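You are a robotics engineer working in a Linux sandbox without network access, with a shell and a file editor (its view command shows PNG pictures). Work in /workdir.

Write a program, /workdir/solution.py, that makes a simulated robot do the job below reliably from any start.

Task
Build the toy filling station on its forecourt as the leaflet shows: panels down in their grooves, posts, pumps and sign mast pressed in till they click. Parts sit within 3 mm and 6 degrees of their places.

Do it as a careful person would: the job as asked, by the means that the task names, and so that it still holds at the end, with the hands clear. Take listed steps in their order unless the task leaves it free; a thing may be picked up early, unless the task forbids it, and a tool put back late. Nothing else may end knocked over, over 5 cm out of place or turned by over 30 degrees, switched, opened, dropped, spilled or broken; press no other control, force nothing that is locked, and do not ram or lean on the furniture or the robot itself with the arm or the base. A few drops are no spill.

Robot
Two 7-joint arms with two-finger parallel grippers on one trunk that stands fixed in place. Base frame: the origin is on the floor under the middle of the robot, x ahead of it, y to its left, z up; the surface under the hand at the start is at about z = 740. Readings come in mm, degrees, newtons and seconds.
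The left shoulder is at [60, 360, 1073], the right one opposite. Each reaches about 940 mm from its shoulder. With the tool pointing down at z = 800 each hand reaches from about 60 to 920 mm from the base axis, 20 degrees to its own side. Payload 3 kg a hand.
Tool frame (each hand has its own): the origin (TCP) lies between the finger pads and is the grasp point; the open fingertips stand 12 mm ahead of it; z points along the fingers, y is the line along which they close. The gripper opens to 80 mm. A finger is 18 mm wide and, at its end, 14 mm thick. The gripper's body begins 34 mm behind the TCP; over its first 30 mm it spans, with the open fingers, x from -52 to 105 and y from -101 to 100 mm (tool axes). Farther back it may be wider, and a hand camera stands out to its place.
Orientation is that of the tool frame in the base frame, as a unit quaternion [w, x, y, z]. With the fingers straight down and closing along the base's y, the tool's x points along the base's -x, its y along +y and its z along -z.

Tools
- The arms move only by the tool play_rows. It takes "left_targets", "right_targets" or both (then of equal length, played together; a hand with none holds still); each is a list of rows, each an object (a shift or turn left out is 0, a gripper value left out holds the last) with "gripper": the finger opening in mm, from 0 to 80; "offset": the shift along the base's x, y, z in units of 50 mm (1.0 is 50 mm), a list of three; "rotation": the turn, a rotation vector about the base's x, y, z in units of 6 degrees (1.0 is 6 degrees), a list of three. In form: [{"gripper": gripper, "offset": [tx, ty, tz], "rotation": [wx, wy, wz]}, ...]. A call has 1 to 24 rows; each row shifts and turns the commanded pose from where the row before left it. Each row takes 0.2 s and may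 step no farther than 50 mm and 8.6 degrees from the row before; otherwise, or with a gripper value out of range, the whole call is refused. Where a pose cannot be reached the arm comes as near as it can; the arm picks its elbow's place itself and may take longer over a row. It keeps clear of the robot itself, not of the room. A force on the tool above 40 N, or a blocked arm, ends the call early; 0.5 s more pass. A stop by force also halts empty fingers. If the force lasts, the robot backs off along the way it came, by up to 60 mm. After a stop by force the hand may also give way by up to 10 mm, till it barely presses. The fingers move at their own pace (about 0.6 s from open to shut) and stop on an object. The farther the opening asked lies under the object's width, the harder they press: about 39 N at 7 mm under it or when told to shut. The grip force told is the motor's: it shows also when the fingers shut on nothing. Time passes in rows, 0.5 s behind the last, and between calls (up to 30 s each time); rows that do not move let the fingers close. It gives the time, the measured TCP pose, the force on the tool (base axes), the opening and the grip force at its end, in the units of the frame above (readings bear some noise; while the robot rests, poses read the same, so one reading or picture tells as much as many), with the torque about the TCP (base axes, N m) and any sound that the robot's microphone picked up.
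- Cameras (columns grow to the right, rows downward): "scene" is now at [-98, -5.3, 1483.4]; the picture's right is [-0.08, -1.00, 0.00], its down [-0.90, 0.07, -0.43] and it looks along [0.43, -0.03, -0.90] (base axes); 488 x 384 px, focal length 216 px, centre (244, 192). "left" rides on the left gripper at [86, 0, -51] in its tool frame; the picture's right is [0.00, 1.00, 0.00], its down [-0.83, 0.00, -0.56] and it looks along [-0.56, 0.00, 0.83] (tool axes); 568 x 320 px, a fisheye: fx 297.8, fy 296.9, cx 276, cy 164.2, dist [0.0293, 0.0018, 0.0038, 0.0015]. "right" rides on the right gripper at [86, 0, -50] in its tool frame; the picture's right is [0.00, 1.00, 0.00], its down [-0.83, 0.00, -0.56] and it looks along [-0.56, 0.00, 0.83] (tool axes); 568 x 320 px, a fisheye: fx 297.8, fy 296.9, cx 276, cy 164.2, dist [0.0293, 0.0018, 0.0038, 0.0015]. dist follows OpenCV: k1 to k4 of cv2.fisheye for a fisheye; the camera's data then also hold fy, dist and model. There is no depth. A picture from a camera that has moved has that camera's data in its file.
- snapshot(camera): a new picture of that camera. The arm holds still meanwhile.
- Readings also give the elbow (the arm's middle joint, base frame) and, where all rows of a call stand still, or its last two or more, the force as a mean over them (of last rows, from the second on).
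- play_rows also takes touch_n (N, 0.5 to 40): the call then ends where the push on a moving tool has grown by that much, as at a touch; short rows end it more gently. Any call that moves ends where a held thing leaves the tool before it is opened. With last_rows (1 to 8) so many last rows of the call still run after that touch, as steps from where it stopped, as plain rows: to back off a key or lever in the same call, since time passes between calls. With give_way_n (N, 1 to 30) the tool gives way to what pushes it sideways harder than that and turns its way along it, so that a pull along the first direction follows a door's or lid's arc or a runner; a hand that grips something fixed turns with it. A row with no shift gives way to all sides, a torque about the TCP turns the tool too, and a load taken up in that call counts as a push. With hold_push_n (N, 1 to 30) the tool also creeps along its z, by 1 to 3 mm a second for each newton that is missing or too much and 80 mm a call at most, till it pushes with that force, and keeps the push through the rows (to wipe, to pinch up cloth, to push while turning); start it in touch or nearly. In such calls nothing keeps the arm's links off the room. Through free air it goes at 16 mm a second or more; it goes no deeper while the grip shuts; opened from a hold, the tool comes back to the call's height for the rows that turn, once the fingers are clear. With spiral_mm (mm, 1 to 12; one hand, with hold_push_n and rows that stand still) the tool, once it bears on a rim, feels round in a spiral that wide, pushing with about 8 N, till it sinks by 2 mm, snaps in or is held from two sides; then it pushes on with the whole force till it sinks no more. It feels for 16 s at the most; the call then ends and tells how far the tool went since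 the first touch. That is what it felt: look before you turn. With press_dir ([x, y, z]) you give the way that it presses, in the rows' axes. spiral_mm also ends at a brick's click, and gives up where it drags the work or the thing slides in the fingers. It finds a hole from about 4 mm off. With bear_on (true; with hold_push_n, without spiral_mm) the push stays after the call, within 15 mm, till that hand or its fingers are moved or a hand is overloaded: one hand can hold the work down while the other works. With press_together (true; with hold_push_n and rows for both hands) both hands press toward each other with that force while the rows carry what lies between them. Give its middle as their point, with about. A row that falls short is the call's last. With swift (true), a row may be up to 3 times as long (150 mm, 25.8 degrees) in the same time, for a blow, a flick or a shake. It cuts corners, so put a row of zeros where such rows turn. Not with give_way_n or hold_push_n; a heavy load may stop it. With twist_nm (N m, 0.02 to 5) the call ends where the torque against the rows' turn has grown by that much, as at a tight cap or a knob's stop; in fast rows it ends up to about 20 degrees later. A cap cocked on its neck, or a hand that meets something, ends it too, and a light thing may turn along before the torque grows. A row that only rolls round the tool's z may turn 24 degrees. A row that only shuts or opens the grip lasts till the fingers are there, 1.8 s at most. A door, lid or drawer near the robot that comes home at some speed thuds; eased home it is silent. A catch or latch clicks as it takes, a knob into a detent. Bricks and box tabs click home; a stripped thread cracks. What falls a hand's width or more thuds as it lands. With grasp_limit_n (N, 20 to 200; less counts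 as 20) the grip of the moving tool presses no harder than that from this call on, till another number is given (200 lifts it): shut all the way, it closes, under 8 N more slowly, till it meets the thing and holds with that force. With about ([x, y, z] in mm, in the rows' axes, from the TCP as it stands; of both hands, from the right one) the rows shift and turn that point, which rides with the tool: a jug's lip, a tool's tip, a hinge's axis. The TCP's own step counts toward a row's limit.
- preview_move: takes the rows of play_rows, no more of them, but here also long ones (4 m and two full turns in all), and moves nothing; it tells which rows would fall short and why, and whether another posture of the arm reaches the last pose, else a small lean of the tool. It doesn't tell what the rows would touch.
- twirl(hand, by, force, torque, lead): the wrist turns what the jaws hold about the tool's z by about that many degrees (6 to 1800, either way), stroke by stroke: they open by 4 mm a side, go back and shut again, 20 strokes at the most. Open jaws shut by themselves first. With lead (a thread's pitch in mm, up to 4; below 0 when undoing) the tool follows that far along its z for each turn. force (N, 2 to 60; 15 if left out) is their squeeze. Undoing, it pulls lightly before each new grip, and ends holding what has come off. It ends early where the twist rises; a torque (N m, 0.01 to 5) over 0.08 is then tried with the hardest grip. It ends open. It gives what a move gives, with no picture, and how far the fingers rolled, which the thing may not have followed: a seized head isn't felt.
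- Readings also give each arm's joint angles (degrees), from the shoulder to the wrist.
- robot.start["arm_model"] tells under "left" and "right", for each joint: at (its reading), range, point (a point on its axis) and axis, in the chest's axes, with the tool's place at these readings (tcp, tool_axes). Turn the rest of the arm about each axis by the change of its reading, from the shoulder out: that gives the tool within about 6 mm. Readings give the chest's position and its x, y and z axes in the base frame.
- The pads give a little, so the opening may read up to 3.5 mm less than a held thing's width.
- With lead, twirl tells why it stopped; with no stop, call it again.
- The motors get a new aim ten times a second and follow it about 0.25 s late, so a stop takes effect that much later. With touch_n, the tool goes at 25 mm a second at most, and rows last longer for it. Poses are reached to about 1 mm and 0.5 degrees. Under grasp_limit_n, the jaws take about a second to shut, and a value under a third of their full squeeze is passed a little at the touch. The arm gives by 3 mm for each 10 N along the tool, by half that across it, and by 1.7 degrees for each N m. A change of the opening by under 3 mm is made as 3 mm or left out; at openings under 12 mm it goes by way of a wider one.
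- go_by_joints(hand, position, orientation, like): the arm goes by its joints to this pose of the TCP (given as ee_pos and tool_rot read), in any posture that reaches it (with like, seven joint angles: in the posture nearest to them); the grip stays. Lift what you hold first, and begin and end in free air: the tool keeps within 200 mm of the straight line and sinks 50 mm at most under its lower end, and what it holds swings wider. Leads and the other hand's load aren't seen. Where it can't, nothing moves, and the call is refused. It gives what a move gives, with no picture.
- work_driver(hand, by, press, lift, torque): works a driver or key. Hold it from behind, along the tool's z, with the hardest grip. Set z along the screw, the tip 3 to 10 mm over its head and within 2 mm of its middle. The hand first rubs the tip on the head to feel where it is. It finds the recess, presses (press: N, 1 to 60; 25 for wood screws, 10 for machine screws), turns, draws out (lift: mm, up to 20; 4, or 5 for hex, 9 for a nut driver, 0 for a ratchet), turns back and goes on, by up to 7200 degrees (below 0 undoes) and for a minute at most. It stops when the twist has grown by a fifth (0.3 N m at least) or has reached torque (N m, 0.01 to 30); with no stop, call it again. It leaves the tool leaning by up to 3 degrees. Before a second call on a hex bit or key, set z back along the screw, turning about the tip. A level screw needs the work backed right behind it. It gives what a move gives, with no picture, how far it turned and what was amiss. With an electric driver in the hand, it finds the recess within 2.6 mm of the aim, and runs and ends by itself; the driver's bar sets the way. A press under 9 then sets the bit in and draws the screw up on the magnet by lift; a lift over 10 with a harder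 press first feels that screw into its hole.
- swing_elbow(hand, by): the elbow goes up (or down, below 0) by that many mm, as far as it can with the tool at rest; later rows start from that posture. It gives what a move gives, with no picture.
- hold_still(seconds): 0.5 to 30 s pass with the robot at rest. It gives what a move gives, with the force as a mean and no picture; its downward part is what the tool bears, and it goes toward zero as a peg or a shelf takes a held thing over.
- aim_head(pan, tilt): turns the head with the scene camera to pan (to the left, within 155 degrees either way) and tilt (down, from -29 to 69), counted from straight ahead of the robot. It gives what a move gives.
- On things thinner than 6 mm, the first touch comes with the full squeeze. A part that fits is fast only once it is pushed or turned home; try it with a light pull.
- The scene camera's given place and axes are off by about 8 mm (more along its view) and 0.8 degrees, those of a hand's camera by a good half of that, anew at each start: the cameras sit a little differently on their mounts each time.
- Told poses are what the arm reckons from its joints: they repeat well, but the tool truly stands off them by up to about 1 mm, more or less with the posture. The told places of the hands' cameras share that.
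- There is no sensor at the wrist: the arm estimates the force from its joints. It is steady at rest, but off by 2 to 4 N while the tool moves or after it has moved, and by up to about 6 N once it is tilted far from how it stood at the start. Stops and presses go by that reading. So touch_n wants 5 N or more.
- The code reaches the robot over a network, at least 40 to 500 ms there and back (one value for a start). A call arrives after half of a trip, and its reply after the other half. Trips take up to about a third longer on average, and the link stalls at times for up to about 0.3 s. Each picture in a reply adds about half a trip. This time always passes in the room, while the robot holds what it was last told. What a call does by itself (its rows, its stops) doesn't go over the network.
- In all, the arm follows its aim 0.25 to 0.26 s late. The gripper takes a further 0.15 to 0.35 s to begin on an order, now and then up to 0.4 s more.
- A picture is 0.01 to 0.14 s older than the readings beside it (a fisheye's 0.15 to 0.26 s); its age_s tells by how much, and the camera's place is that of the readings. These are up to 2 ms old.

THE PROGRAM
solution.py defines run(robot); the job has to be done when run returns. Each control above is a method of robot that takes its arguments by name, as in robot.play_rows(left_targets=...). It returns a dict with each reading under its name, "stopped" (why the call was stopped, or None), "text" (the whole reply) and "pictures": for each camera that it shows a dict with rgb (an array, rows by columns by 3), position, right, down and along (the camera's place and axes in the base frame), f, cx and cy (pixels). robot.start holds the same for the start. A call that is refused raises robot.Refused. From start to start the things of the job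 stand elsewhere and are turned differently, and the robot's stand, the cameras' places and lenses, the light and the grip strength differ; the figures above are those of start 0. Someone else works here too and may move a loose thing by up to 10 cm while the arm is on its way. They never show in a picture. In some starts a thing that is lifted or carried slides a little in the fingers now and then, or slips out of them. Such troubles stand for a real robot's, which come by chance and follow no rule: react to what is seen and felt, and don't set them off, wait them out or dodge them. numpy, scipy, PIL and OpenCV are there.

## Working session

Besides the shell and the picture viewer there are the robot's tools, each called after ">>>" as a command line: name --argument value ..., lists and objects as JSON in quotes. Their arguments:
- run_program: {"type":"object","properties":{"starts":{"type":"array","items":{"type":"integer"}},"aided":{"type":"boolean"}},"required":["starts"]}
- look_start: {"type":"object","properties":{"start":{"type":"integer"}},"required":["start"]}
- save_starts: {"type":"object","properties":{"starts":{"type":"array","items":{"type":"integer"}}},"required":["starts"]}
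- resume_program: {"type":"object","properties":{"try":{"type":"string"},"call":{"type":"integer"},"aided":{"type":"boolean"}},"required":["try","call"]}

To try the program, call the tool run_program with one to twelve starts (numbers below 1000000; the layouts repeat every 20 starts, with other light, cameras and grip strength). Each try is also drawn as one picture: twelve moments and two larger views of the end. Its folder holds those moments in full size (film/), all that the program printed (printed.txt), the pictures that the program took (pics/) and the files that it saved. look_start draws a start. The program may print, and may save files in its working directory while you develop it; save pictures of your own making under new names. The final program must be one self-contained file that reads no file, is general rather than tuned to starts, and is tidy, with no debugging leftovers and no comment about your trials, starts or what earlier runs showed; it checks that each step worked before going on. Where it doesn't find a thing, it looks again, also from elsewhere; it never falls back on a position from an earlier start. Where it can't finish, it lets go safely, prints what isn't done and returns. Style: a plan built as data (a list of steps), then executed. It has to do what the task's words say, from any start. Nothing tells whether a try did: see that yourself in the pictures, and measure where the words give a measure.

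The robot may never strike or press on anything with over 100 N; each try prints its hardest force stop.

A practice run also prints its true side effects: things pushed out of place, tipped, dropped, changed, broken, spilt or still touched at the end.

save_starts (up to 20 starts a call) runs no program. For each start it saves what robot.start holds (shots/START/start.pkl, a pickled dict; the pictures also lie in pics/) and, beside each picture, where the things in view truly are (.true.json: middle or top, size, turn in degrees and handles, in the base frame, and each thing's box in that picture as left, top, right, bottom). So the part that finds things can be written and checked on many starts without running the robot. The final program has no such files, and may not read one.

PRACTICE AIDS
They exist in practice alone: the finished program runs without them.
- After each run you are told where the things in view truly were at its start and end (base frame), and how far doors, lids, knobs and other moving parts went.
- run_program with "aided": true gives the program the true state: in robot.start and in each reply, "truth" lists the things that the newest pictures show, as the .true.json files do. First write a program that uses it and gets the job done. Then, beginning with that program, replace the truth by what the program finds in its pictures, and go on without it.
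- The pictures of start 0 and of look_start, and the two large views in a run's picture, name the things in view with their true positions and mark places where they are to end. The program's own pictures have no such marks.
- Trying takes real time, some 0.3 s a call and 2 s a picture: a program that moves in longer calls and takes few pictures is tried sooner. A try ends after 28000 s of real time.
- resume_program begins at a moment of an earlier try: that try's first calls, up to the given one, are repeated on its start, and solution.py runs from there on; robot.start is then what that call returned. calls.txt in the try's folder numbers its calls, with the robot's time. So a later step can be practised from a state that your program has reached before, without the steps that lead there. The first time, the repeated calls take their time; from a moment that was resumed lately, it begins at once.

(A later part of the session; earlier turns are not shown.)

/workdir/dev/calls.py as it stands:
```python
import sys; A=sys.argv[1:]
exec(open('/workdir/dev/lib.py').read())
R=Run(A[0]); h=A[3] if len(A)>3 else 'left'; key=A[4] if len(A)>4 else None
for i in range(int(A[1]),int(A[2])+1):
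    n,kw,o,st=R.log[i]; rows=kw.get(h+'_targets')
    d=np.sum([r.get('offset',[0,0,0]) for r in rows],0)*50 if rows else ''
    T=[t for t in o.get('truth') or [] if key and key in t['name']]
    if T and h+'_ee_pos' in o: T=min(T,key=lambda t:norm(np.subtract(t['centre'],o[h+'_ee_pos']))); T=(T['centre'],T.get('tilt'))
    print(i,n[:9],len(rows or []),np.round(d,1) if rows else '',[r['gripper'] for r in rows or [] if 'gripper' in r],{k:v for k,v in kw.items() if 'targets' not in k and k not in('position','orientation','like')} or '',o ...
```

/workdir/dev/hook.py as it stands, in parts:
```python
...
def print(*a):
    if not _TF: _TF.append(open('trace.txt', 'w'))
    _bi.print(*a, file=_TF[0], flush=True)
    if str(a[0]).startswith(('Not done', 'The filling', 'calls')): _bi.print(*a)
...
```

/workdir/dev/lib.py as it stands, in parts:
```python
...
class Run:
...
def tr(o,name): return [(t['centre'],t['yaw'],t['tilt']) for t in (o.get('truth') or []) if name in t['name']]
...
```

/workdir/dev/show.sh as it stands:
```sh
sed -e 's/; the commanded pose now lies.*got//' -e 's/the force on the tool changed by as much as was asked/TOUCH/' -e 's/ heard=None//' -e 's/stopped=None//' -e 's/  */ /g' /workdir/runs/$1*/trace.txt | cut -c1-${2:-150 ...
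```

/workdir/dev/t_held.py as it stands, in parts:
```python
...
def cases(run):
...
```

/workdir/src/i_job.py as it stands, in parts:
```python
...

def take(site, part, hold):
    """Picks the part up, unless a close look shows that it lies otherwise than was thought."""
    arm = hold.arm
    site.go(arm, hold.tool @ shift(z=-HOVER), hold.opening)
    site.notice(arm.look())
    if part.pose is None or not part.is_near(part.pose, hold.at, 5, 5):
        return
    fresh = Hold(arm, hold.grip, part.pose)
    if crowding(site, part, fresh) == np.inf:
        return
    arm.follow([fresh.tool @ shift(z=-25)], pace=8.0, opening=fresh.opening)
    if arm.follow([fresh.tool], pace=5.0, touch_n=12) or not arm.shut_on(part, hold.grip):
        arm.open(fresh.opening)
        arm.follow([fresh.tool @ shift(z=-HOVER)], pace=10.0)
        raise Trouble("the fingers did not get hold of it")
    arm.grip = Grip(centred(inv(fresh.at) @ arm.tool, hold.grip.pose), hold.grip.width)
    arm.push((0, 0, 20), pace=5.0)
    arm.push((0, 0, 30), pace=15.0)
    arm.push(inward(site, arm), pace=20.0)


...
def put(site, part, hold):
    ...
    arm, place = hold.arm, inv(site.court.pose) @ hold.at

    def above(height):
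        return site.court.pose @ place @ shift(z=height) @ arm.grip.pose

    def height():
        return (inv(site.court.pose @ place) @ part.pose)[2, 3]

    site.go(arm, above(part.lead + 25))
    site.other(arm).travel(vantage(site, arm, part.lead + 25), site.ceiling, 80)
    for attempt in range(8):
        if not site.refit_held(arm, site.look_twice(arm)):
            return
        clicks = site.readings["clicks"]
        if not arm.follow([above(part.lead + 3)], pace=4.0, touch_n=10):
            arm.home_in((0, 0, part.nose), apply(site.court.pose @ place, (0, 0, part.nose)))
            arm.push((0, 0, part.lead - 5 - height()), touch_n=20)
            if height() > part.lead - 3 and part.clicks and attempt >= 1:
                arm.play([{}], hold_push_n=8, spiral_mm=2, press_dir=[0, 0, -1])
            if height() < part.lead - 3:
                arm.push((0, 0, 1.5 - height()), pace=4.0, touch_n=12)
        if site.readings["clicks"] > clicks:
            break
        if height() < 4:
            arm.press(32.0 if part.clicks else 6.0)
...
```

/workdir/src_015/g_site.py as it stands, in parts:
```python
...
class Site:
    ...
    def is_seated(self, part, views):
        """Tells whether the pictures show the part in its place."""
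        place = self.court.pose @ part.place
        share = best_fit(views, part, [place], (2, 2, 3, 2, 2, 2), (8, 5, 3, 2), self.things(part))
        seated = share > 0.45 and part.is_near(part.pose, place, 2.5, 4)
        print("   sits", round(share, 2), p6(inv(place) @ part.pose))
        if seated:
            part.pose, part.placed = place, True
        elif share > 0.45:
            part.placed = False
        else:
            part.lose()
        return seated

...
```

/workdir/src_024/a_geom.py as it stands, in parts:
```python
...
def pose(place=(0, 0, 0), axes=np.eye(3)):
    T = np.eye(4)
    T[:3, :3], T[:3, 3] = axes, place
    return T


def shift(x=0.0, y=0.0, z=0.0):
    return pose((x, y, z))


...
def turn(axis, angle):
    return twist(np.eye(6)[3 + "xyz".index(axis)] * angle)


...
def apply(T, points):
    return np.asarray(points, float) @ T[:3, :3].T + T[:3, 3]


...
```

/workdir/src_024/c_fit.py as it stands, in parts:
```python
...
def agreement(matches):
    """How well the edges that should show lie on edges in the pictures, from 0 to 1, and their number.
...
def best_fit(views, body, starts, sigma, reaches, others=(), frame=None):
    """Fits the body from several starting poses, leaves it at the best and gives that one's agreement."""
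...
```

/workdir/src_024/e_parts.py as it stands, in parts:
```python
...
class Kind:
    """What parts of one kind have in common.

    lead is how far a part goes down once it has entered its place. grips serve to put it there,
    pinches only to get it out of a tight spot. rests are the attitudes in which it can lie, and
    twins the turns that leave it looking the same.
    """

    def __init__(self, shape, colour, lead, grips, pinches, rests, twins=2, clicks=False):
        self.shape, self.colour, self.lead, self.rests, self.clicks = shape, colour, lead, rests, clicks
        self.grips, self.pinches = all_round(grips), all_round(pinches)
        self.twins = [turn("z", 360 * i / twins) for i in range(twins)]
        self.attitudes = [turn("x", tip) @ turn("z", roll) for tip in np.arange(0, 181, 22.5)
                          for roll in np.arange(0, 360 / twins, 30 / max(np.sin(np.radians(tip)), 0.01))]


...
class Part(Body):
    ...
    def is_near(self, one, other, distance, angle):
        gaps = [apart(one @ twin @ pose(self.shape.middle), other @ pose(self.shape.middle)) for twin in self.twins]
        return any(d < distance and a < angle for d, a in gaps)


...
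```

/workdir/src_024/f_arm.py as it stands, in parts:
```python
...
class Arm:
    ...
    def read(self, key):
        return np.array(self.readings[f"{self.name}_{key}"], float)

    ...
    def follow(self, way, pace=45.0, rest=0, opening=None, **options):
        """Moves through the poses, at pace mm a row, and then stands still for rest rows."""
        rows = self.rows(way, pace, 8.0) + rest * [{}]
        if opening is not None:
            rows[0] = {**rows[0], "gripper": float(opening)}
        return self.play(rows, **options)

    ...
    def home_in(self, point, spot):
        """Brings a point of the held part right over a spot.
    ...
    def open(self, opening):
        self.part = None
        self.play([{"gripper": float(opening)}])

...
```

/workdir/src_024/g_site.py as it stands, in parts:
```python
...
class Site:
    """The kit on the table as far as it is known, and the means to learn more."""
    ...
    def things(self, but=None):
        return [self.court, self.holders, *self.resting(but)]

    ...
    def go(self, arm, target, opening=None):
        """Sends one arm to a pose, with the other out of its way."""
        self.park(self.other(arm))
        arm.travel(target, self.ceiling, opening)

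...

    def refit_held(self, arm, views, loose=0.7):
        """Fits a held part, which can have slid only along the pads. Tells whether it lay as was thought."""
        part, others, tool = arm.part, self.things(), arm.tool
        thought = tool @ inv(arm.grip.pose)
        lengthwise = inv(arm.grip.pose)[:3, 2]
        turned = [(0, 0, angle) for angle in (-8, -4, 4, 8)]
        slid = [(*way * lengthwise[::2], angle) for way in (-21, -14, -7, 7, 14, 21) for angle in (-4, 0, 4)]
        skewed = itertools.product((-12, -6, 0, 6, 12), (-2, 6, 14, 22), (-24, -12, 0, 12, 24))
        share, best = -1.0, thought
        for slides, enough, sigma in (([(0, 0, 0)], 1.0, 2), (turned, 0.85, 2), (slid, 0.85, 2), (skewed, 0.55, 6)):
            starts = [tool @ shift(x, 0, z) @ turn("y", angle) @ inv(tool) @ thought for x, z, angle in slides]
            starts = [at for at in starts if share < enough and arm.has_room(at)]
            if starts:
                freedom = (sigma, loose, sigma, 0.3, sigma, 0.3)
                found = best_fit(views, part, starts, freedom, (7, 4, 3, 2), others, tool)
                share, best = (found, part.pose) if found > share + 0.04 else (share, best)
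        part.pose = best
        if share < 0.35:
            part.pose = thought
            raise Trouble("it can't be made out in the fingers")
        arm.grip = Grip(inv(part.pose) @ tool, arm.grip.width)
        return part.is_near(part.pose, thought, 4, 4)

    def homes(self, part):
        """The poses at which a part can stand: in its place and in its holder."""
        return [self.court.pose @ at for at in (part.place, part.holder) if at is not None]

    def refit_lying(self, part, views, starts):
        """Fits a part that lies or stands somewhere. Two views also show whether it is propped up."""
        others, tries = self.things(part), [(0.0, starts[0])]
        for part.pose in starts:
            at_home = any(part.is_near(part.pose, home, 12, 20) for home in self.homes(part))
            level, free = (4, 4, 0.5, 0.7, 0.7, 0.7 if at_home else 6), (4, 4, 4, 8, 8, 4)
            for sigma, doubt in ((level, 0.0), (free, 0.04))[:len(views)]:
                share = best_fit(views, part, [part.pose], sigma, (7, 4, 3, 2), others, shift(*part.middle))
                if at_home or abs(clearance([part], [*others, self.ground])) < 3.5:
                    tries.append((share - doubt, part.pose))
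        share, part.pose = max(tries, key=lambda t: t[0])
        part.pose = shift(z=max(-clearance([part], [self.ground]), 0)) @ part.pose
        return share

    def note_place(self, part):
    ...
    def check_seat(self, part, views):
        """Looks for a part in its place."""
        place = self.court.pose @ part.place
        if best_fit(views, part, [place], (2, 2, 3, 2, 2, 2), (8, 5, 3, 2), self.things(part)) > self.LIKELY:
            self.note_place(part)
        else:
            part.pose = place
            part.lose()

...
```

View /tmp/m.png

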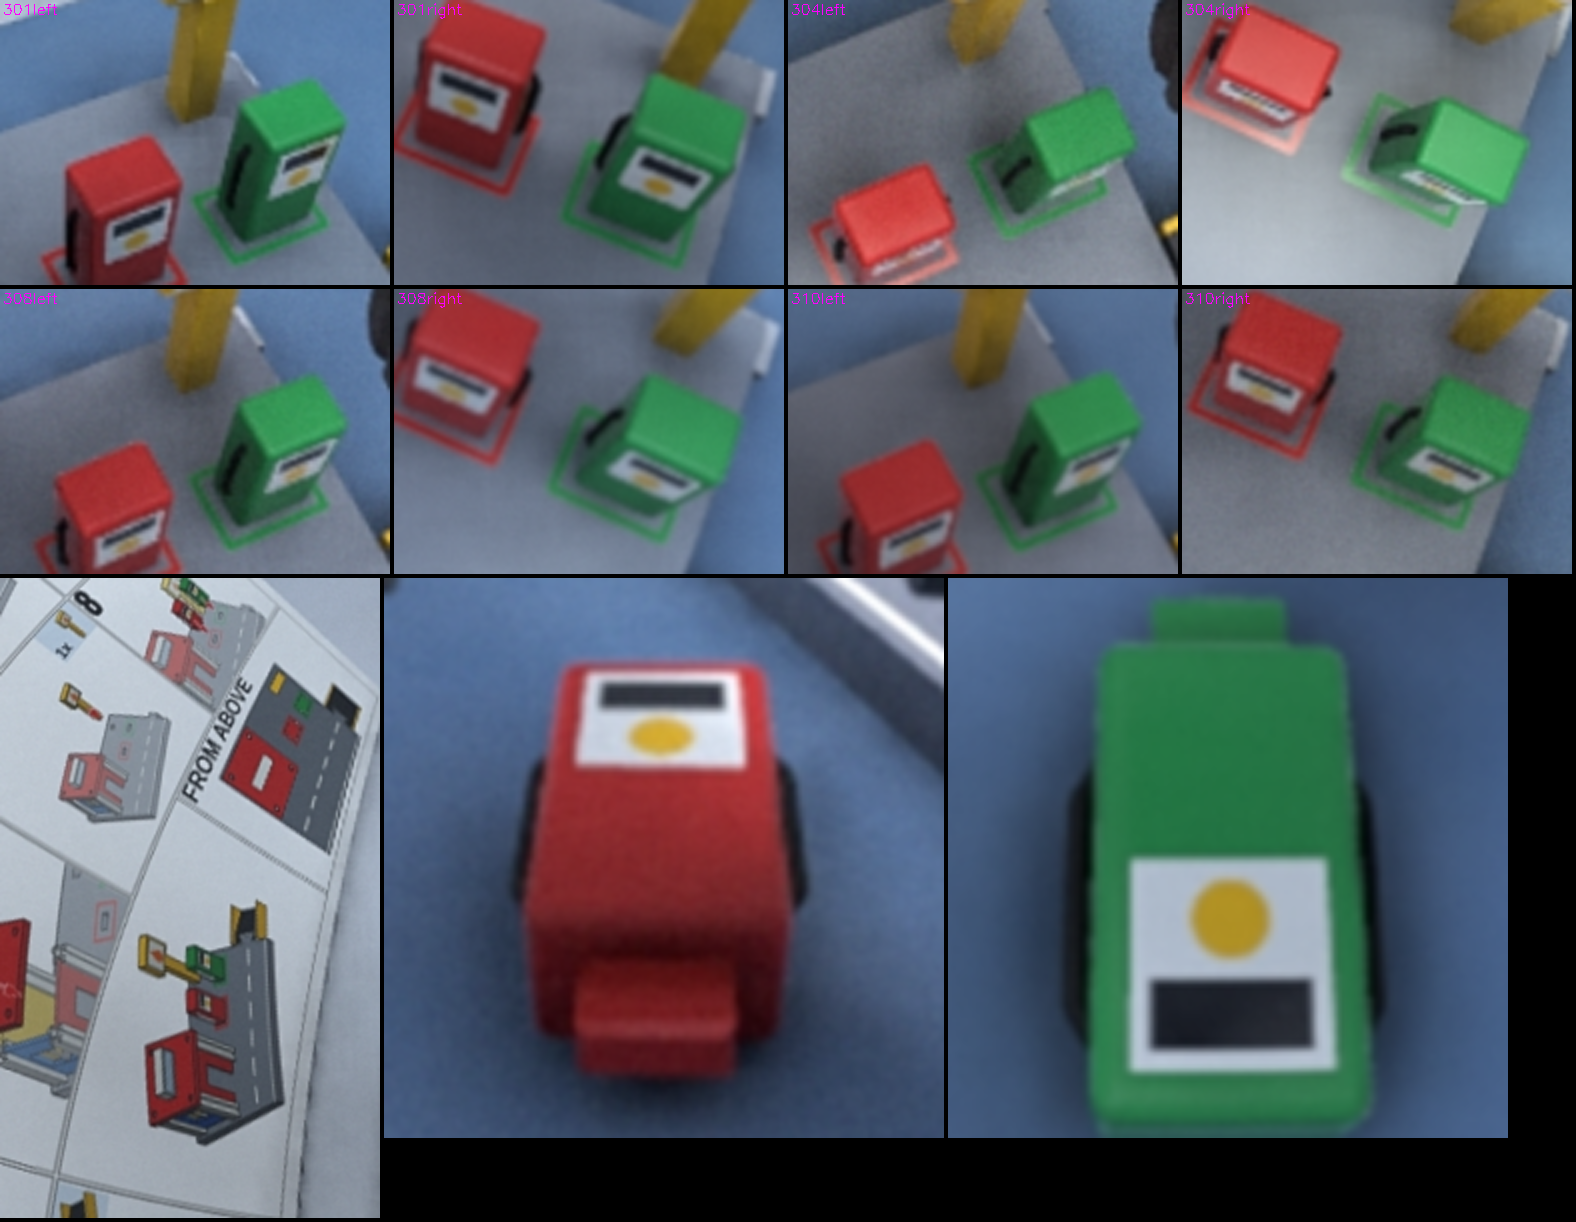

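```bash
cd /workdir && python - <<'EOF'
import glob
def sub(k, a, b):
    path=glob.glob(f'src/{k}*.py')[0]
    s=open(path).read(); assert s.count(a)==1,(path,a,s.count(a)); open(path,'w').write(s.replace(a,b))
sub('e_','''    pinches only to get it out of a tight spot. rests are the attitudes in which it can lie, and
    twins the turns that leave it looking the same.
''','''    pinches only to get it out of a tight spot. rests are the attitudes in which it can lie,
    twins the turns that leave it looking the same, and flip the one that puts it upside down.
''')
sub('e_','''        self.twins = [turn("z", 360 * i / twins) for i in range(twins)]
''','''        self.twins = [turn("z", 360 * i / twins) for i in range(twins)]
        self.flip = pose(shape.middle) @ turn("x", 180) @ pose(-shape.middle)
''')
sub('g_','''    def refit_held(self, arm''','''    def which_way_up(self, part, views, share):
        """Turns a fitted part's pose over if the views clearly show it that way up. Gives the agreement."""
        fitted = part.pose
        over = best_fit(views, part, [fitted @ part.flip], np.full(6, 2), (7, 4, 3, 2), self.things(part))
        if over > max(share + 0.1, 0.5):
            return over
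        part.pose = fitted
        return share

    def refit_held(self, arm''')
sub('g_','''        part.pose = best
        if share < 0.35:
''','''        part.pose = best
        if self.which_way_up(part, views, share) < 0.35:
''')
sub('g_','''    def refit_lying(self''','''    def is_home(self, part):
        return any(part.is_near(part.pose, home, 12, 20) for home in self.homes(part))

    def refit_lying(self''')
sub('g_','''            at_home = any(part.is_near(part.pose, home, 12, 20) for home in self.homes(part))
''','''            at_home = self.is_home(part)
''')
sub('g_','''        share, part.pose = max(tries, key=lambda t: t[0])
        part.pose = shift(z=''','''        share, part.pose = max(tries, key=lambda t: t[0])
        if not self.is_home(part):
            share = self.which_way_up(part, views, share)
        part.pose = shift(z=''')
sub('g_','''        if best_fit(views, part, [place], (2, 2, 3, 2, 2, 2), (8, 5, 3, 2), self.things(part)) > self.LIKELY:
''','''        share = best_fit(views, part, [place], (2, 2, 3, 2, 2, 2), (8, 5, 3, 2), self.things(part))
        if self.which_way_up(part, views, share) > self.LIKELY:
''')
sub('i_','''def take(site, part, hold):''','''# How a part is set off from its place, sideways and turned, at each attempt to make it enter.
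NUDGES = [shift(y=aside) @ turn("z", yaw) for aside, yaw in (
    (0, 0), (0, 0), (0, -0.8), (0, 0.8), (0.6, 0), (-0.6, 0), (0.5, -0.8), (-0.5, 0.8), (-0.5, -0.8), (0.5, 0.8))]


def take(site, part, hold):''')
sub('i_','''    def above(height):
        return site.court.pose @ place @ shift(z=height) @ arm.grip.pose

    def height():''','''    def height():''')
sub('i_','''    site.go(arm, above(part.lead + 25))
''','''    site.go(arm, hold.at @ shift(z=part.lead + 25) @ arm.grip.pose)
''')
sub('i_','''    for attempt in range(8):
''','''    for attempt, nudge in enumerate(NUDGES):
''')
sub('i_','''        clicks = site.readings["clicks"]
        if not arm.follow([above(part.lead + 3)], pace=4.0, touch_n=10):
            arm.home_in((0, 0, part.nose), apply(site.court.pose @ place, (0, 0, part.nose)))
''','''        clicks, aim = site.readings["clicks"], site.court.pose @ place @ nudge
        if not arm.follow([aim @ shift(z=part.lead + 3) @ arm.grip.pose], pace=4.0, touch_n=10):
            arm.home_in((0, 0, part.nose), apply(aim, (0, 0, part.nose)))
''')
EOF
cat src/*.py | awk 'length>120'; cat > dev/t_flip3.py <<'EOF'
"""False turn-overs of held parts."""
import sys,re; B=sys.argv[1:]; __name__='x'; exec(open('/workdir/dev/t_held.py').read())
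M=[]; _w=Site.which_way_up
def w(s,part,views,share):
    p=part.pose; over=best_fit(views,part,[p@part.flip],np.full(6,2),(7,4,3,2),s.things(part)); part.pose=p
    M.append((part.name.rstrip(' 1234'),len(views),share,over,run,n)); return _w(s,part,views,share)
Site.which_way_up=w
for run in B:
    for n,site,arm,views,loose,t in cases(run):
        try: site.refit_held(arm,views,loose)
        except Trouble: print('trouble',run,n)
for k in sorted({m[:2] for m in M}):
    S=sorted((m for m in M if m[:2]==k),key=lambda m:m[2]-m[3]); print(k,len(S),[(round(m[2],2).item(),round(m[3],2).item()) for m in S[:3]],S[0][4:])
EOF
(python dev/t_flip3.py $(ls runs | grep "^02[36]_") > /tmp/a.txt 2>&1 &  python dev/t_flip3.py $(ls runs | grep "^024_") > /tmp/b.txt 2>&1; wait); cat /tmp/a.txt /tmp/b.txt
```

```text
('blue window', 2) 13 [(0.78, 0.74), (0.7, 0.65), (0.8, 0.75)] ('023_start211', 267)
('green pump', 1) 13 [(0.73, 0.27), (0.76, 0.3), (0.82, 0.33)] ('023_start205', 461)
('green pump', 2) 16 [(0.75, 0.32), (0.79, 0.32), (0.79, 0.31)] ('023_start204', 477)
('post', 2) 69 [(0.63, 0.64), (0.67, 0.64), (0.6, 0.56)] ('023_start210', 183)
('ramp', 1) 2 [(0.39, 0.73), (0.81, 0.53)] ('023_start204', 517)
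('ramp', 2) 16 [(0.58, 0.42), (0.57, 0.39), (0.6, 0.41)] ('023_start210', 520)
('red door', 2) 13 [(0.84, 0.73), (0.82, 0.7), (0.83, 0.7)] ('023_start210', 284)
('red pump', 1) 13 [(0.73, 0.37), (0.8, 0.42), (0.88, 0.46)] ('026_start305', 429)
('red pump', 2) 17 [(0.66, 0.35), (0.69, 0.33), (0.73, 0.37)] ('023_start209', 454)
('roof', 2) 13 [(0.8, 0.08), (0.79, 0.04), (0.81, 0.05)] ('023_start201', 351)
('sign mast', 1) 15 [(0.69, 0.32), (0.71, 0.33), (0.71, 0.32)] ('023_start203', 371)
('sign mast', 2) 16 [(0.68, 0.27), (0.6, 0.16), (0.71, 0.26)] ('023_start209', 373)
('yellow wall', 2) 13 [(0.81, 0.83), (0.86, 0.87), (0.84, 0.85)] ('023_start201', 248)
('blue window', 2) 12 [(0.78, 0.73), (0.81, 0.75), (0.85, 0.79)] ('024_start202', 263)
('green pump', 1) 13 [(0.79, 0.33), (0.77, 0.3), (0.73, 0.24)] ('024_start220', 538)
('green pump', 2) 17 [(0.78, 0.33), (0.7, 0.23), (0.77, 0.3)] ('024_start216', 471)
('post', 1) 1 [(0.74, 0.59)] ('024_start218', 86)
('post', 2) 56 [(0.57, 0.55), (0.56, 0.54), (0.63, 0.6)] ('024_start202', 188)
('ramp', 2) 15 [(0.54, 0.38), (0.6, 0.39), (0.58, 0.37)] ('024_start202', 519)
('red door', 2) 12 [(0.84, 0.71), (0.82, 0.68), (0.8, 0.65)] ('024_start215', 289)
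('red pump', 1) 12 [(0.66, 0.29), (0.77, 0.39), (0.86, 0.48)] ('024_start213', 424)
('red pump', 2) 19 [(0.69, 0.3), (0.69, 0.3), (0.65, 0.26)] ('024_start218', 508)
('roof', 2) 12 [(0.81, 0.08), (0.81, 0.05), (0.79, 0.0)] ('024_start202', 329)
('sign mast', 1) 12 [(0.74, 0.37), (0.71, 0.24), (0.69, 0.18)] ('024_start222', 375)
('sign mast', 2) 17 [(0.6, 0.18), (0.61, 0.18), (0.67, 0.23)] ('024_start219', 379)
('yellow wall', 2) 12 [(0.85, 0.86), (0.86, 0.86), (0.79, 0.8)] ('024_start213', 223)
```

```bash
cd /workdir && cat dev/resume.py dev/build.sh; sed -n '60,$p' dev/hook.py; for r in 023_start204 024_start213 026_start301; do sh dev/show.sh $r 100 | grep -A1 "== ramp"; done
```

```text
"""python dev/resume.py RUN N: writes /tmp/res.py, which restores the program's state after its call N."""
import sys,pickle,base64,numpy as np
sys.path.insert(0,'/workdir/dev'); import replay as RP
d,log=RP.calls(sys.argv[1]); n=int(sys.argv[2]); st=RP.decode(log[0][2]); st.pop('truth',None)
st['pictures']={c:{**p,'rgb':p['rgb'][:8,:8].copy()} for c,p in st['pictures'].items()}
open('/tmp/res.py','w').write('import base64\nRESUME = _pk.loads(base64.b64decode(%r))\n'%base64.b64encode(pickle.dumps(dict(start=st,state=log[n+1][3]))))
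print(d,'call',n-sum(c[0]=='preview_move' and 0 for c in log[:n+1]))
cd /workdir; cat src/*.py dev/hook.py dev/trace1.py $@ > solution.py; python -c "import solution"
_run = run
def run(robot):
    global LOG
    LOG = _Log(robot)
    t = _time.process_time(); w = _time.time()
    try: _run(LOG)
    except Exception:
        import traceback; print(traceback.format_exc()); raise
    finally: print('calls', LOG.n, 'cpu', round(_time.process_time() - t), 'wall', round(_time.time() - w))
== ramp 842.3
 [496] route 11.6s r w54.8 at[28. 28. 4.] lean30 yaw7 c5.6+0.5 -> l w63.6 at[27. 0. 14.] lean0 yaw-9
== ramp 922.4
 [537] route 1.2s r w63.6 at[27. 0. 14.] lean0 yaw103 c3.1+0.0 -> r w63.6 at[27. 0. 14.] lean0 yaw90
== ramp 837.7
 [565] route 0.9s r w63.6 at[27. 0. 17.] lean0 yaw8 c0.4+0.0 -> r w63.6 at[27. 0. 17.] lean0 yaw90 c
```

```bash
cd /workdir && python dev/resume.py 023_start204 496 && cat > /tmp/blind.py <<'EOF'
import sys as _sys
_wu = Site.which_way_up
def _wu2(s, part, views, share):
    who = _sys._getframe(1).f_code.co_name
    if who in BLIND: return share
    before = part.pose; r = _wu(s, part, views, share)
    if part.pose is not before: print(f'   [{LOG.n}] TURNED OVER in {who} {part.name} {share:.2f} -> {r:.2f}'); BLIND.clear()
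    return r
Site.which_way_up = _wu2
EOF
echo "BLIND = ['refit_lying', 'refit_held']" > /tmp/b3.py; echo "BLIND = ['refit_lying']" > /tmp/b2.py; echo "BLIND = []" > /tmp/b1.py; sh dev/build.sh /tmp/res.py /tmp/blind.py /tmp/b3.py
```

```text
/workdir/runs/023_start204 call 496
```

>>> resume_program --try "023_start204" --call 496 --aided true

```text
start 204: the program ran to its end; ended at 1437 s after 284 calls; force stops 0; side effects: none; picture: runs/028_start204/film.png
truly, at the start (base frame, mm): red door panel middle [500.0, 200.0, 782.0], turned -90.0 degrees; blue window panel middle [500.0, 300.0, 782.0], turned -90.0 degrees; yellow wall panel middle [585.0, 200.0, 782.0], turned -90.0 degrees; red shop roof middle [552.0, -426.0, 762.0], turned 14.0 degrees; black toy ramp middle [360.0, -260.0, 758.0], turned 97.0 degrees; grooved post middle [410.0, 175.0, 792.0], turned -90.0 degrees; grooved post middle [410.0, 230.0, 792.0], turned -90.0 degrees; grooved post middle [410.0, 285.0, 792.0], turned -90.0 degrees; grooved post middle [410.0, 340.0, 792.0], turned -90.0 degrees; red toy fuel pump middle [336.0, -138.0, 758.0], turned 95.0 degrees; green toy fuel pump middle [553.0, -204.0, 758.0], turned -86.0 degrees; yellow sign mast middle [454.0, -191.0, 755.0], turned -134.0 degrees; toy forecourt middle [505.0, -16.0, 755.0], turned -90.0 degrees; filling station kit board middle [490.0, -30.0, 752.0], turned -90.0 degrees; filling station leaflet middle [800.0, -83.0, 873.0], turned -83.0 degrees
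truly, at the end (base frame, mm): red door panel middle [509.0, 56.0, 796.0], turned -90.0 degrees; blue window panel middle [546.0, 92.0, 797.0], turned 0.0 degrees; yellow wall panel middle [582.0, 56.0, 796.0], turned -89.0 degrees; red shop roof middle [546.0, 56.0, 846.0], turned 90.0 degrees; black toy ramp middle [463.0, -153.0, 758.0], turned -90.0 degrees; grooved post middle [581.0, 93.0, 796.0], turned -90.0 degrees; grooved post middle [581.0, 21.0, 796.0], turned -90.0 degrees; grooved post middle [509.0, 93.0, 796.0], turned -90.0 degrees; grooved post middle [509.0, 21.0, 796.0], turned -90.0 degrees; red toy fuel pump middle [528.0, -39.0, 784.0], turned 90.0 degrees; green toy fuel pump middle [528.0, -95.0, 784.0], turned -90.0 degrees; yellow sign mast middle [578.0, -95.0, 805.0], turned 90.0 degrees; blue plug middle [537.0, 662.0, 746.0], turned -90.0 degrees; blue lead middle [420.0, 685.0, 742.0]; blue plug middle [537.0, 708.0, 746.0], turned -90.0 degrees; red t-shirt middle [783.0, 452.0, 772.0], its own corners (two of the hem, then the upper outer ends) [[704.0, 447.0, 741.0], [776.0, 456.0, 741.0], [832.0, 353.0, 741.0], [728.0, 528.0, 741.0]], the middle of its top edge [866.0, 430.0, 745.0], 20% lying open
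The filling station is built.
calls 284 cpu 117 wall 728
```

```bash
cd /workdir && sh dev/show.sh 028 170 | head -70
```

```text
== ramp 842.9
 [0] route 6.7s r w54.8 at[ 28. -18. -3.] lean30 yaw7 c6.5+0.0 -> l w63.6 at[27. 0. 14.] lean0 yaw-90 c1.6+0.1 meet [ 484. -179. 984.]
 [5] refit_lying ramp 0.52 v=1 n=1 [ 360. -259. 757.] err 1 tilt 179/0 d=143
 [5] refit_lying ramp 0.52 v=1 n=5 [ 360. -259. 757.] err 1 tilt 179/0 d=143
 [12] route 0.9s -> l w63.6 at[27. 0. 14.] lean0 yaw-90 c1.6+0.1 meet [ 484. -179. 983.]
 [21] held 0.39/229 moved [-4.1 -0.09 4.61 -0.01 0.47 0.18] gap 54.3
 [23] route 0.8s -> l w63.6 at[27. 0. 14.] lean0 yaw-90 c1.6+0.1 meet [ 484. -179. 986.]
 [33] held 0.40/229 moved [-0.09 0.2 -0.09 0.07 -0.02 -0.02] gap 54.3
 [46] vantage yaw135 lean26 d288
 [51] refit_forecourt right 0.81 [0.07 2.25 0.18 0.19 0.05 0.08]
 [51] held 0.47/146 0.33/148 moved [-0.78 0.36 0.21 0.18 -0.6 0.06] gap 63.2
 [63] push h=9.6 nose [ 0.37 -0.42] [ 0.11 0.21 -0.06] F [ 2.2 1.3 -0.1] 
 [64] play_rows stopped=stopped in row 3 (left hand): TOUCH
 [64] push h=6.9 nose [0.17 0.03] [ 0.19 -0.2 0.1 ] F [ 1.2 1.3 -0.4] STOP
 [68] refit_forecourt right 0.78 [-0.42 2.21 0.42 0.13 0.07 0.15]
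 [68] held 0.30/145 0.32/150 moved [ 0. -0. 0. 0. 0. -0.] gap 63.2
ramp: it can't be made out in the fingers
 [68] route 0.2s -> l w63.6 at[26. -0. 15.] lean1 yaw-90 c3.5+0.3 
 [73] vantage yaw135 lean26 d288
 [78] refit_forecourt right 0.78 [-0.63 1.83 0.36 0.2 0.07 0.13]
 [78] held 0.47/147 0.34/148 moved [ 0.27 -0.07 -0.29 0.23 -0.18 0.18] gap 63.2
 [83] push h=9.4 nose [ 0.18 -0.41] [-0.36 -0.34 -0.09] F [-0.2 -2.8 -1.1] 
 [84] play_rows stopped=stopped in row 2 (left hand): TOUCH
 [84] push h=7.0 nose [0.29 0.34] [-0.03 -0.34 -0.25] F [-0.2 1.4 -0.6] STOP
 [88] refit_forecourt right 0.50 [-0.43 1.77 0.58 0.09 0.07 0.1 ]
 [88] held 0.25/156 0.50/152 moved [-0.88 0.27 3.37 0.5 8.81 -0.13] gap 63.2
 [88] route 0.6s -> l w63.6 at[25. -1. 18.] lean8 yaw-90 c3.7+1.7 
 [93] vantage yaw135 lean26 d288
 [98] refit_forecourt right 0.83 [-0.67 1.95 0.07 0.19 0.06 0.1 ]
 [98] held 0.50/147 0.34/148 moved [ 1.24 -0.11 -3. -0.25 -8.74 0.24] gap 63.2
 [98] route 0.3s -> l w63.6 at[26. -0. 15.] lean1 yaw-89 c3.5+0.3 
 [102] vantage yaw135 lean26 d288
 [107] refit_forecourt right 0.85 [-0.33 2.09 0.02 0.2 -0.01 0.09]
 [107] held 0.47/146 0.33/148 moved [ 0.15 -0.09 -0.09 0.06 -0.27 0.16] gap 63.2
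 [108] play_rows stopped=stopped in row 6 (left hand): TOUCH
 [112] refit_forecourt right 0.43 [-0.3 2. 0.24 0.08 -0.01 0.09]
 [112] held 0.41/146 0.33/148 moved [-0.11 -0.09 0.23 -0.01 -0.03 -0.12] gap 63.2
 [120] push h=7.5 nose [ 0.44 -1.14] [ 0.24 -0.08 -0.24] F [ 2.5 0.6 -2.2] 
 [121] push h=6.8 nose [ 1.32 -0.5 ] [-0.25 -0.73 -0.41] F [2.1 1.4 7.5] 
 [125] refit_forecourt right 0.82 [-0.29 1.91 0.22 0.13 0.03 0.08]
 [125] held 0.34/176 0.50/148 moved [ 2.19 -0.99 5.26 0.47 9.27 0.06] gap 63.2
 [125] route 0.9s -> l w63.6 at[27. 1. 20.] lean9 yaw-90 c3.7+1.5 
 [130] vantage yaw135 lean26 d288
 [135] refit_forecourt right 0.80 [-0.57 2.03 0.44 0.2 0.11 0.04]
 [135] held 0.50/147 0.32/149 moved [-1.58 0.97 -5.56 -0.27 -8.55 0.09] gap 63.2
 [135] route 0.3s -> l w63.6 at[26. -0. 15.] lean1 yaw-89 c3.5+0.3 
 [139] vantage yaw135 lean26 d288
 [144] refit_forecourt right 0.77 [-0.29 1.98 0. 0.21 0.04 0.08]
 [144] held 0.48/147 0.29/149 moved [-0.29 0.18 -0.22 -0.04 -0.34 0. ] gap 63.2
 [156] push h=10.3 nose [ 0.34 -0.67] [-0.05 -0.43 -0.23] F [ 1.2 -3.8 1.5] 
 [157] play_rows stopped=stopped in row 3 (left hand): TOUCH
 [157] push h=6.7 nose [ 0.21 -0.92] [-0.13 -0.67 -0.4 ] F [ 0.8 -1.8 0.6] STOP
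 [161] refit_forecourt right 0.75 [-0.02 2.05 0.27 0.11 0.05 0.13]
 [161] held 0.25/145 0.30/150 moved [ 0. 0. 0. 0. -0. 0.] gap 63.2
ramp: it can't be made out in the fingers
 [161] route 1.0s -> l w63.6 at[25. -0. 14.] lean1 yaw-89 c5.5+0.3 
 [165] vantage yaw135 lean26 d288
 [170] refit_forecourt right 0.71 [-0.1 1.99 0.12 0.26 0.02 0.1 ]
 [170] held 0.47/146 0.28/149 moved [ 0.63 -0.25 -0.1 0.16 -0.14 0.05] gap 63.2
 [174] push h=8.0 nose [ 0.25 -0.85] [ 0.09 0.24 -0.03] F [2.2 0.8 0. ] 
 [175] play_rows stopped=stopped in row 2 (left hand): TOUCH
 [175] push h=7.7 nose [ 0.33 -0.57] [ 0.09 -0.09 -0.2 ] F [ 0.4 -0.1 0.5] STOP
 [179] refit_forecourt right 0.46 [-0.23 1.82 0.34 0.11 0.01 0.09]
 [179] refit_forecourt left 0.75 [-1.13 0.63 0.78 0.06 0.11 -0.05]
 [179] held 0.33/146 0.29/149 moved [ 0. 0. -0. 0. -0. -0.] gap 63.2
ramp: it can't be made out in the fingers
 [179] route 1.5s -> l w63.6 at[26. -0. 14.] lean1 yaw-89 c7.5+0.2 
 [184] vantage yaw135 lean26 d288
 [189] refit_forecourt right 0.82 [-0.59 1.83 -0.14 0.19 0.04 0.06]
 [189] held 0.48/146 0.32/149 moved [-0.25 0.14 -0.02 -0.11 -0.11 -0.04] gap 63.2
```

```bash
cd /workdir && sh dev/show.sh 028 170 | tail -n +71 | cut -c1-150; python - <<'EOF'
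exec(open('/workdir/dev/lib.py').read())
R=Run('028'); print([(n,tr(R.log[n][2],'ramp')) for n in R.snaps[-2:]])
EOF
```

```text
 [198] push h=9.6 nose [0.15 0.05] [ 0.06 -0.43 -0.41] F [-1.2 -4.2 -0.6] 
 [199] play_rows stopped=stopped in row 3 (left hand): TOUCH
 [199] push h=7.2 nose [0.19 0.33] [-0.42 -0.59 -0.41] F [-0.6 -1.9 -1.1] STOP
 [203] refit_forecourt right 0.79 [-0.18 1.83 0.13 0.11 0.06 0.09]
 [203] refit_forecourt left 0.75 [-1.26 0.78 0.87 0.07 0.1 -0.05]
 [203] held 0.30/146 0.28/150 moved [ 0. 0. 0. -0. -0. 0.] gap 63.2
ramp: it can't be made out in the fingers
 [203] detour l w63.6 at[26. -0. 14.] lean1 yaw-89 c0.0+0.0 -> l w63.6 at[26. -0. 14.] lean1 yaw-179 c1.6+0.6 [368.4 -8.97 761.32]
 [208] play_rows stopped=stopped in row 16 (left hand): TOUCH
 [211] LOST ramp placed=False
 [220] refit_lying ramp 0.72 v=2 n=7 [365. -10. 758.] err 1 tilt 180/180 d=260
 [220] route 6.7s l w63.6 at[13. 0. 3.] lean10 yaw-180 c1.4+0.0 -> r w63.6 at[45. 0. 17.] lean20 yaw90 c2.1+0.0 meet [ 484. -179. 980.]
 [233] route 1.0s -> r w63.6 at[45. 0. 17.] lean20 yaw90 c2.1+0.0 meet [ 484. -179. 981.]
 [240] held 0.78/204 moved [ 0.29 0.1 -0.6 -0.09 0.51 0.12] gap 63.2
 [253] vantage yaw-45 lean26 d258
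 [255] go_by_joints left True [370. -56. 941.] elbow [ 128.9 295. 1386.1]
 [259] refit_forecourt right 0.54 [ 0.08 1.31 -0.2 0.07 -0.01 -0.16]
 [259] held 0.57/135 0.77/163 moved [ 0.39 0.3 0.25 0.03 -0.43 -0.14] gap 63.4
 [263] push h=9.0 nose [ 0.04 -0.59] [0.25 0.08 0.17] F [ 1.7 -0.7 0.6] 
 [264] push h=1.4 nose [ 0.14 -0.69] [0.25 0.08 0.17] F [ 1.5 -0.7 3. ] 
 [272] sits [-0.11 -0.69 0.02 0.1 -0.21 -0.21]
 [277] refit_lying green pump 0.62 v=1 n=5 [528. -96. 784.] err 1 tilt 0/0 d=265
The filling station is built.
calls 284 cpu 117 wall 728
[(277, [([463.0, -153.0, 758.0], -90.0, 0)]), (282, [([463.0, -153.0, 758.0], -90.0, 0)])]
```

```bash
cd /workdir && sh dev/build.sh /tmp/res.py /tmp/blind.py /tmp/b2.py
```

```text
(no output)
```

>>> resume_program --try "023_start204" --call 496 --aided true

```text
start 204: the program ran to its end; ended at 1033 s after 90 calls; force stops 0; side effects: none; picture: runs/029_start204/film.png
truly, at the start (base frame, mm): red door panel middle [500.0, 200.0, 782.0], turned -90.0 degrees; blue window panel middle [500.0, 300.0, 782.0], turned -90.0 degrees; yellow wall panel middle [585.0, 200.0, 782.0], turned -90.0 degrees; red shop roof middle [552.0, -426.0, 762.0], turned 14.0 degrees; black toy ramp middle [360.0, -260.0, 758.0], turned 97.0 degrees; grooved post middle [410.0, 175.0, 792.0], turned -90.0 degrees; grooved post middle [410.0, 230.0, 792.0], turned -90.0 degrees; grooved post middle [410.0, 285.0, 792.0], turned -90.0 degrees; grooved post middle [410.0, 340.0, 792.0], turned -90.0 degrees; red toy fuel pump middle [336.0, -138.0, 758.0], turned 95.0 degrees; green toy fuel pump middle [553.0, -204.0, 758.0], turned -86.0 degrees; yellow sign mast middle [454.0, -191.0, 755.0], turned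 -134.0 degrees; toy forecourt middle [505.0, -16.0, 755.0], turned -90.0 degrees; filling station kit board middle [490.0, -30.0, 752.0], turned -90.0 degrees; filling station leaflet middle [800.0, -83.0, 873.0], turned -83.0 degrees
truly, at the end (base frame, mm): red door panel middle [509.0, 55.0, 796.0], turned -90.0 degrees; blue window panel middle [546.0, 92.0, 797.0], turned 0.0 degrees; yellow wall panel middle [582.0, 55.0, 796.0], turned -89.0 degrees; red shop roof middle [546.0, 56.0, 846.0], turned 90.0 degrees; black toy ramp middle [464.0, -153.0, 758.0], turned -90.0 degrees; grooved post middle [582.0, 92.0, 796.0], turned -90.0 degrees; grooved post middle [582.0, 20.0, 796.0], turned -90.0 degrees; grooved post middle [510.0, 92.0, 796.0], turned -90.0 degrees; grooved post middle [510.0, 20.0, 796.0], turned -90.0 degrees; red toy fuel pump middle [528.0, -40.0, 784.0], turned 90.0 degrees; green toy fuel pump middle [528.0, -96.0, 784.0], turned -90.0 degrees; yellow sign mast middle [578.0, -96.0, 805.0], turned 90.0 degrees; blue plug middle [537.0, 662.0, 746.0], turned -90.0 degrees; blue lead middle [420.0, 685.0, 742.0]; blue plug middle [537.0, 708.0, 746.0], turned -90.0 degrees; red t-shirt middle [783.0, 452.0, 772.0], its own corners (two of the hem, then the upper outer ends) [[704.0, 447.0, 741.0], [776.0, 456.0, 741.0], [832.0, 353.0, 741.0], [728.0, 528.0, 741.0]], the middle of its top edge [866.0, 430.0, 745.0], 20% lying open
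The filling station is built.
calls 90 cpu 29 wall 211
```

```bash
cd /workdir && sh dev/show.sh 029 150 | head -40; sh dev/build.sh /tmp/res.py /tmp/blind.py /tmp/b1.py
```

```text
== ramp 842.9
 [0] route 11.1s r w54.8 at[ 28. -18. -3.] lean30 yaw7 c6.5+0.0 -> l w63.6 at[27. 0. 14.] lean0 yaw-90 c1.6+0.1 meet [ 484. -179. 984.]
 [5] refit_lying ramp 0.53 v=1 n=1 [ 360. -259. 757.] err 1 tilt 179/0 d=143
 [5] refit_lying ramp 0.53 v=1 n=5 [ 360. -259. 757.] err 1 tilt 179/0 d=143
 [12] route 1.5s -> l w63.6 at[27. 0. 14.] lean0 yaw-90 c1.6+0.1 meet [ 484. -179. 984.]
 [21] TURNED OVER in refit_held ramp 0.34 -> 0.67
 [21] held 0.68/206 moved [-44.84 0.14 3.3 0.06 179.58 -0.65] gap 54.3
 [23] NO ROUTE
 [23] detour r w54.8 at[28. 19. 23.] lean76 yaw148 c0.0+0.0 -> r w54.8 at[28. 19. 23.] lean30 yaw-0 c3.4+0.0 [ 485.19 -269.51 769.49]
 [30] play_rows stopped=stopped in row 21 (right hand): TOUCH
 [33] LOST ramp placed=False
 [39] refit_lying ramp 0.70 v=2 n=7 [ 504. -270. 758.] err 1 tilt 1/0 d=260
 [39] route 1.4s r w63.6 at[27. 0. 14.] lean1 yaw-90 c0.5+0.0 -> r w63.6 at[27. 0. 14.] lean0 yaw90 c0.1+0.1 
 [54] vantage yaw-45 lean26 d288
 [59] held 0.47/108 0.69/142 moved [-0.29 0.13 0.22 -0.01 -1.04 -0.21] gap 63.4
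 [69] push h=8.9 nose [0.17 0.2 ] [ 0.15 0.02 -0.27] F [ 1.8 -0.4 1.6] 
 [70] push h=1.6 nose [-0.13 -0.1 ] [ 0.15 0.02 -0.27] F [1.4 0.5 2. ] 
 [78] sits [-0.12 0.06 0.24 -0.18 0.11 -0.6 ]
 [83] refit_lying red pump 0.66 v=1 n=5 [528. -41. 785.] err 1 tilt 0/0 d=251
 [83] refit_lying green pump 0.63 v=1 n=5 [528. -97. 785.] err 1 tilt 0/0 d=265
The filling station is built.
calls 90 cpu 29 wall 211
```

>>> resume_program --try "023_start204" --call 496 --aided true

```text
start 204: the program ran to its end; ended at 948 s after 49 calls; force stops 0; side effects: none; picture: runs/030_start204/film.png
truly, at the start (base frame, mm): red door panel middle [500.0, 200.0, 782.0], turned -90.0 degrees; blue window panel middle [500.0, 300.0, 782.0], turned -90.0 degrees; yellow wall panel middle [585.0, 200.0, 782.0], turned -90.0 degrees; red shop roof middle [552.0, -426.0, 762.0], turned 14.0 degrees; black toy ramp middle [360.0, -260.0, 758.0], turned 97.0 degrees; grooved post middle [410.0, 175.0, 792.0], turned -90.0 degrees; grooved post middle [410.0, 230.0, 792.0], turned -90.0 degrees; grooved post middle [410.0, 285.0, 792.0], turned -90.0 degrees; grooved post middle [410.0, 340.0, 792.0], turned -90.0 degrees; red toy fuel pump middle [336.0, -138.0, 758.0], turned 95.0 degrees; green toy fuel pump middle [553.0, -204.0, 758.0], turned -86.0 degrees; yellow sign mast middle [454.0, -191.0, 755.0], turned -134.0 degrees; toy forecourt middle [505.0, -16.0, 755.0], turned -90.0 degrees; filling station kit board middle [490.0, -30.0, 752.0], turned -90.0 degrees; filling station leaflet middle [800.0, -83.0, 873.0], turned -83.0 degrees
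truly, at the end (base frame, mm): red door panel middle [509.0, 55.0, 796.0], turned -90.0 degrees; blue window panel middle [546.0, 92.0, 797.0], turned 0.0 degrees; yellow wall panel middle [582.0, 55.0, 796.0], turned -89.0 degrees; red shop roof middle [546.0, 56.0, 846.0], turned 90.0 degrees; black toy ramp middle [464.0, -154.0, 758.0], turned -90.0 degrees; grooved post middle [582.0, 92.0, 796.0], turned -90.0 degrees; grooved post middle [582.0, 20.0, 796.0], turned -90.0 degrees; grooved post middle [510.0, 92.0, 796.0], turned -90.0 degrees; grooved post middle [510.0, 20.0, 796.0], turned -90.0 degrees; red toy fuel pump middle [528.0, -40.0, 784.0], turned 90.0 degrees; green toy fuel pump middle [528.0, -96.0, 784.0], turned -90.0 degrees; yellow sign mast middle [578.0, -96.0, 805.0], turned 90.0 degrees; blue plug middle [537.0, 662.0, 746.0], turned -90.0 degrees; blue lead middle [420.0, 685.0, 742.0]; blue plug middle [537.0, 708.0, 746.0], turned -90.0 degrees; red t-shirt middle [783.0, 452.0, 772.0], its own corners (two of the hem, then the upper outer ends) [[704.0, 447.0, 741.0], [776.0, 456.0, 741.0], [832.0, 353.0, 741.0], [728.0, 528.0, 741.0]], the middle of its top edge [866.0, 430.0, 745.0], 20% lying open
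The filling station is built.
calls 49 cpu 19 wall 114
```

```bash
cd /workdir && sh dev/show.sh 030 150 | head -40; python dev/calls.py 023_start204 544 553 left ramp | cut -c1-170
```

```text
== ramp 842.9
 [0] route 11.7s r w54.8 at[ 28. -18. -3.] lean30 yaw7 c6.5+0.0 -> l w63.6 at[27. 0. 14.] lean0 yaw-90 c1.6+0.1 meet [ 484. -179. 984.]
 [5] TURNED OVER in refit_lying ramp 0.52 -> 0.69
 [5] route 2.4s r w63.6 at[27. 0. 25.] lean1 yaw-83 c5.1+1.0 -> r w63.6 at[27. 0. 25.] lean0 yaw90 c1.2+0.0 
 [19] vantage yaw-30 lean26 d318
 [24] held 0.68/176 0.66/154 moved [-0.55 0.36 0.19 -0.21 0.05 0.09] gap 63.2
 [28] push h=8.8 nose [0.07 0.23] [0.18 0.06 0.32] F [0.5 0.7 0.6] 
 [29] push h=1.6 nose [-0.03 0.28] [0.34 0.06 0.16] F [1. 1.3 1. ] 
 [37] sits [-0.05 0.01 0.24 -0.73 0.36 0.02]
 [42] refit_lying red pump 0.64 v=1 n=5 [528. -41. 784.] err 1 tilt 0/0 d=251
 [42] refit_lying green pump 0.63 v=1 n=5 [528. -97. 784.] err 1 tilt 0/0 d=265
The filling station is built.
calls 49 cpu 19 wall 114
544 play_rows 2 [ 0.  0. -3.] []  [463.7, -152.0, 761.7] [1.0, 1.9, 2.7] 63.4 37.9  ([464.0, -154.0, 758.0], 179)
545 play_rows 2 [ 0.  0. -2.] []  [464.0, -152.4, 761.6] [0.1, 2.4, 5.1] 63.4 38.5  ([464.0, -154.0, 758.0], 179)
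546 play_rows 2 [0. 0. 3.] []  [464.1, -152.4, 761.8] [0.7, 2.0, 1.7] 63.4 38.1  ([464.0, -154.0, 758.0], 179)
547 play_rows 1 [0 0 0] [77.6]  [464.2, -152.4, 760.9] [1.9, 1.3, -1.3] 77.5 0.0  ([464.0, -154.0, 758.0], 180)
548 play_rows 5 [-0.1  0.6 20. ] []  [463.7, -151.8, 781.5] [1.9, 1.9, -2.7] 77.5 0.1  ([464.0, -154.0, 758.0], 180)
549 play_rows 3 [-0.2  1.  35. ] []  [463.5, -150.9, 815.9] [2.3, -0.1, -2.0] 77.5 0.1  ([464.0, -154.0, 758.0], 180)
550 play_rows 1 [0 0 0] []  [463.4, -151.0, 815.9] [2.3, 0.3, -1.9] 77.5 0.1  ([464.0, -154.0, 758.0], 180)
551 snapshot 0  [] {'camera': 'left'} None None None None  [{'name': 'black toy ramp', 'centre': [464.0, -154.0, 758.0], 'size': [56.0, 64.0, 20.0], 'yaw': -90.0, 'tilt':
552 snapshot 0  [] {'camera': 'right'} None None None None  [{'name': 'black toy ramp', 'centre': [464.0, -154.0, 758.0], 'size': [56.0, 64.0, 20.0], 'yaw': -90.0, 'tilt'
553 play_rows 0  []  [463.6, -150.8, 816.0] [2.2, -0.6, -0.6] 77.5 0.1  ([464.0, -154.0, 758.0], 180)
```

```bash
cd /workdir && cp -r src src_031 && cat > /tmp/turned.py <<'EOF'
import sys as _sys
_wu = Site.which_way_up
def _wu2(s, part, views, share):
    before = part.pose; r = _wu(s, part, views, share)
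    if part.pose is not before: print(f'   [{LOG.n}] TURNED OVER in {_sys._getframe(2).f_code.co_name} {part.name} {share:.2f} -> {r:.2f}')
    return r
Site.which_way_up = _wu2
EOF
cat /tmp/turned.py >> dev/trace1.py; sh dev/build.sh; cat dev/brief.py
```

```text
"""One line for each step of a run that did not go smoothly."""
import sys,glob,re,collections
for d in sorted(glob.glob(f'/workdir/runs/{sys.argv[1]}*')):
    T=open(d+'/trace.txt').read(); print('#',d.split('/')[-1],T.strip().split('\n')[-2][:90],'|',T.strip().split('\n')[-1])
    for block in T.split('\n== '):
        L=block.split('\n'); name=re.sub(r' [\d.]+$','',L[0]) if not L[0].startswith(' ') else 'survey'; ev=[]; first=None
        pushes=sum('push h=' in l and 'STOP' in l for l in L); looks=sum(' held ' in l and 'moved' in l for l in L)
        for l in L[1:]:
            n=re.search(r'\[(\d+)\]',l); n=n and n.group(1)
            if 'FORCED' in l: ev.append(f'DROP@{n}')
            elif l.startswith(name+':'): ev.append(l[len(name)+2:][:34])
            elif 'STEP FAILED' in l: ev.append('FAILED')
            elif 'detour' in l: ev.append(f'detour@{n}')
            elif 'pop' in l: ev.append(f'pop@{n}')
            elif 'blocked' in l: ev.append(f'blocked@{n}')
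            elif 'force on the tool rose' in l or 'above 40' in l: ev.append(f'force@{n}')
            elif 'LOST' in l and not l.split('LOST ')[1].startswith(name): ev.append(f'lost {l.split("LOST ")[1]}@{n}')
            elif ' v=2 ' in l: ev.append('insp '+re.search(r'([\d.]+) v=2',l).group(1)+(' e'+re.search(r'err (\d+)',l).group(1) if 'err' in l else ''))
            elif 'Traceback' in l: ev.append('CRASH')
            elif l.startswith('   [') and re.search(r'\] (shove|nudge|stand|drag)',l): ev.append(re.search(r'\] (\w+)',l).group(1)+f'@{n}')
        out=[]
        for e in ev:
            k=re.sub(r'@\d+','',e) if not e.startswith('insp') else 'insp'+('+' if float(e.split()[1])>0.6 else '-')
            for o in out:
                if o[0]==k: o[2]+=1; break
            else: out.append([k,e,1])
        if out or looks>2: print('  ',name+':','; '.join(e+(f' x{c}' if c>1 else '') for _,e,c in out),f'(looks {looks}, stops {pushes})')
```

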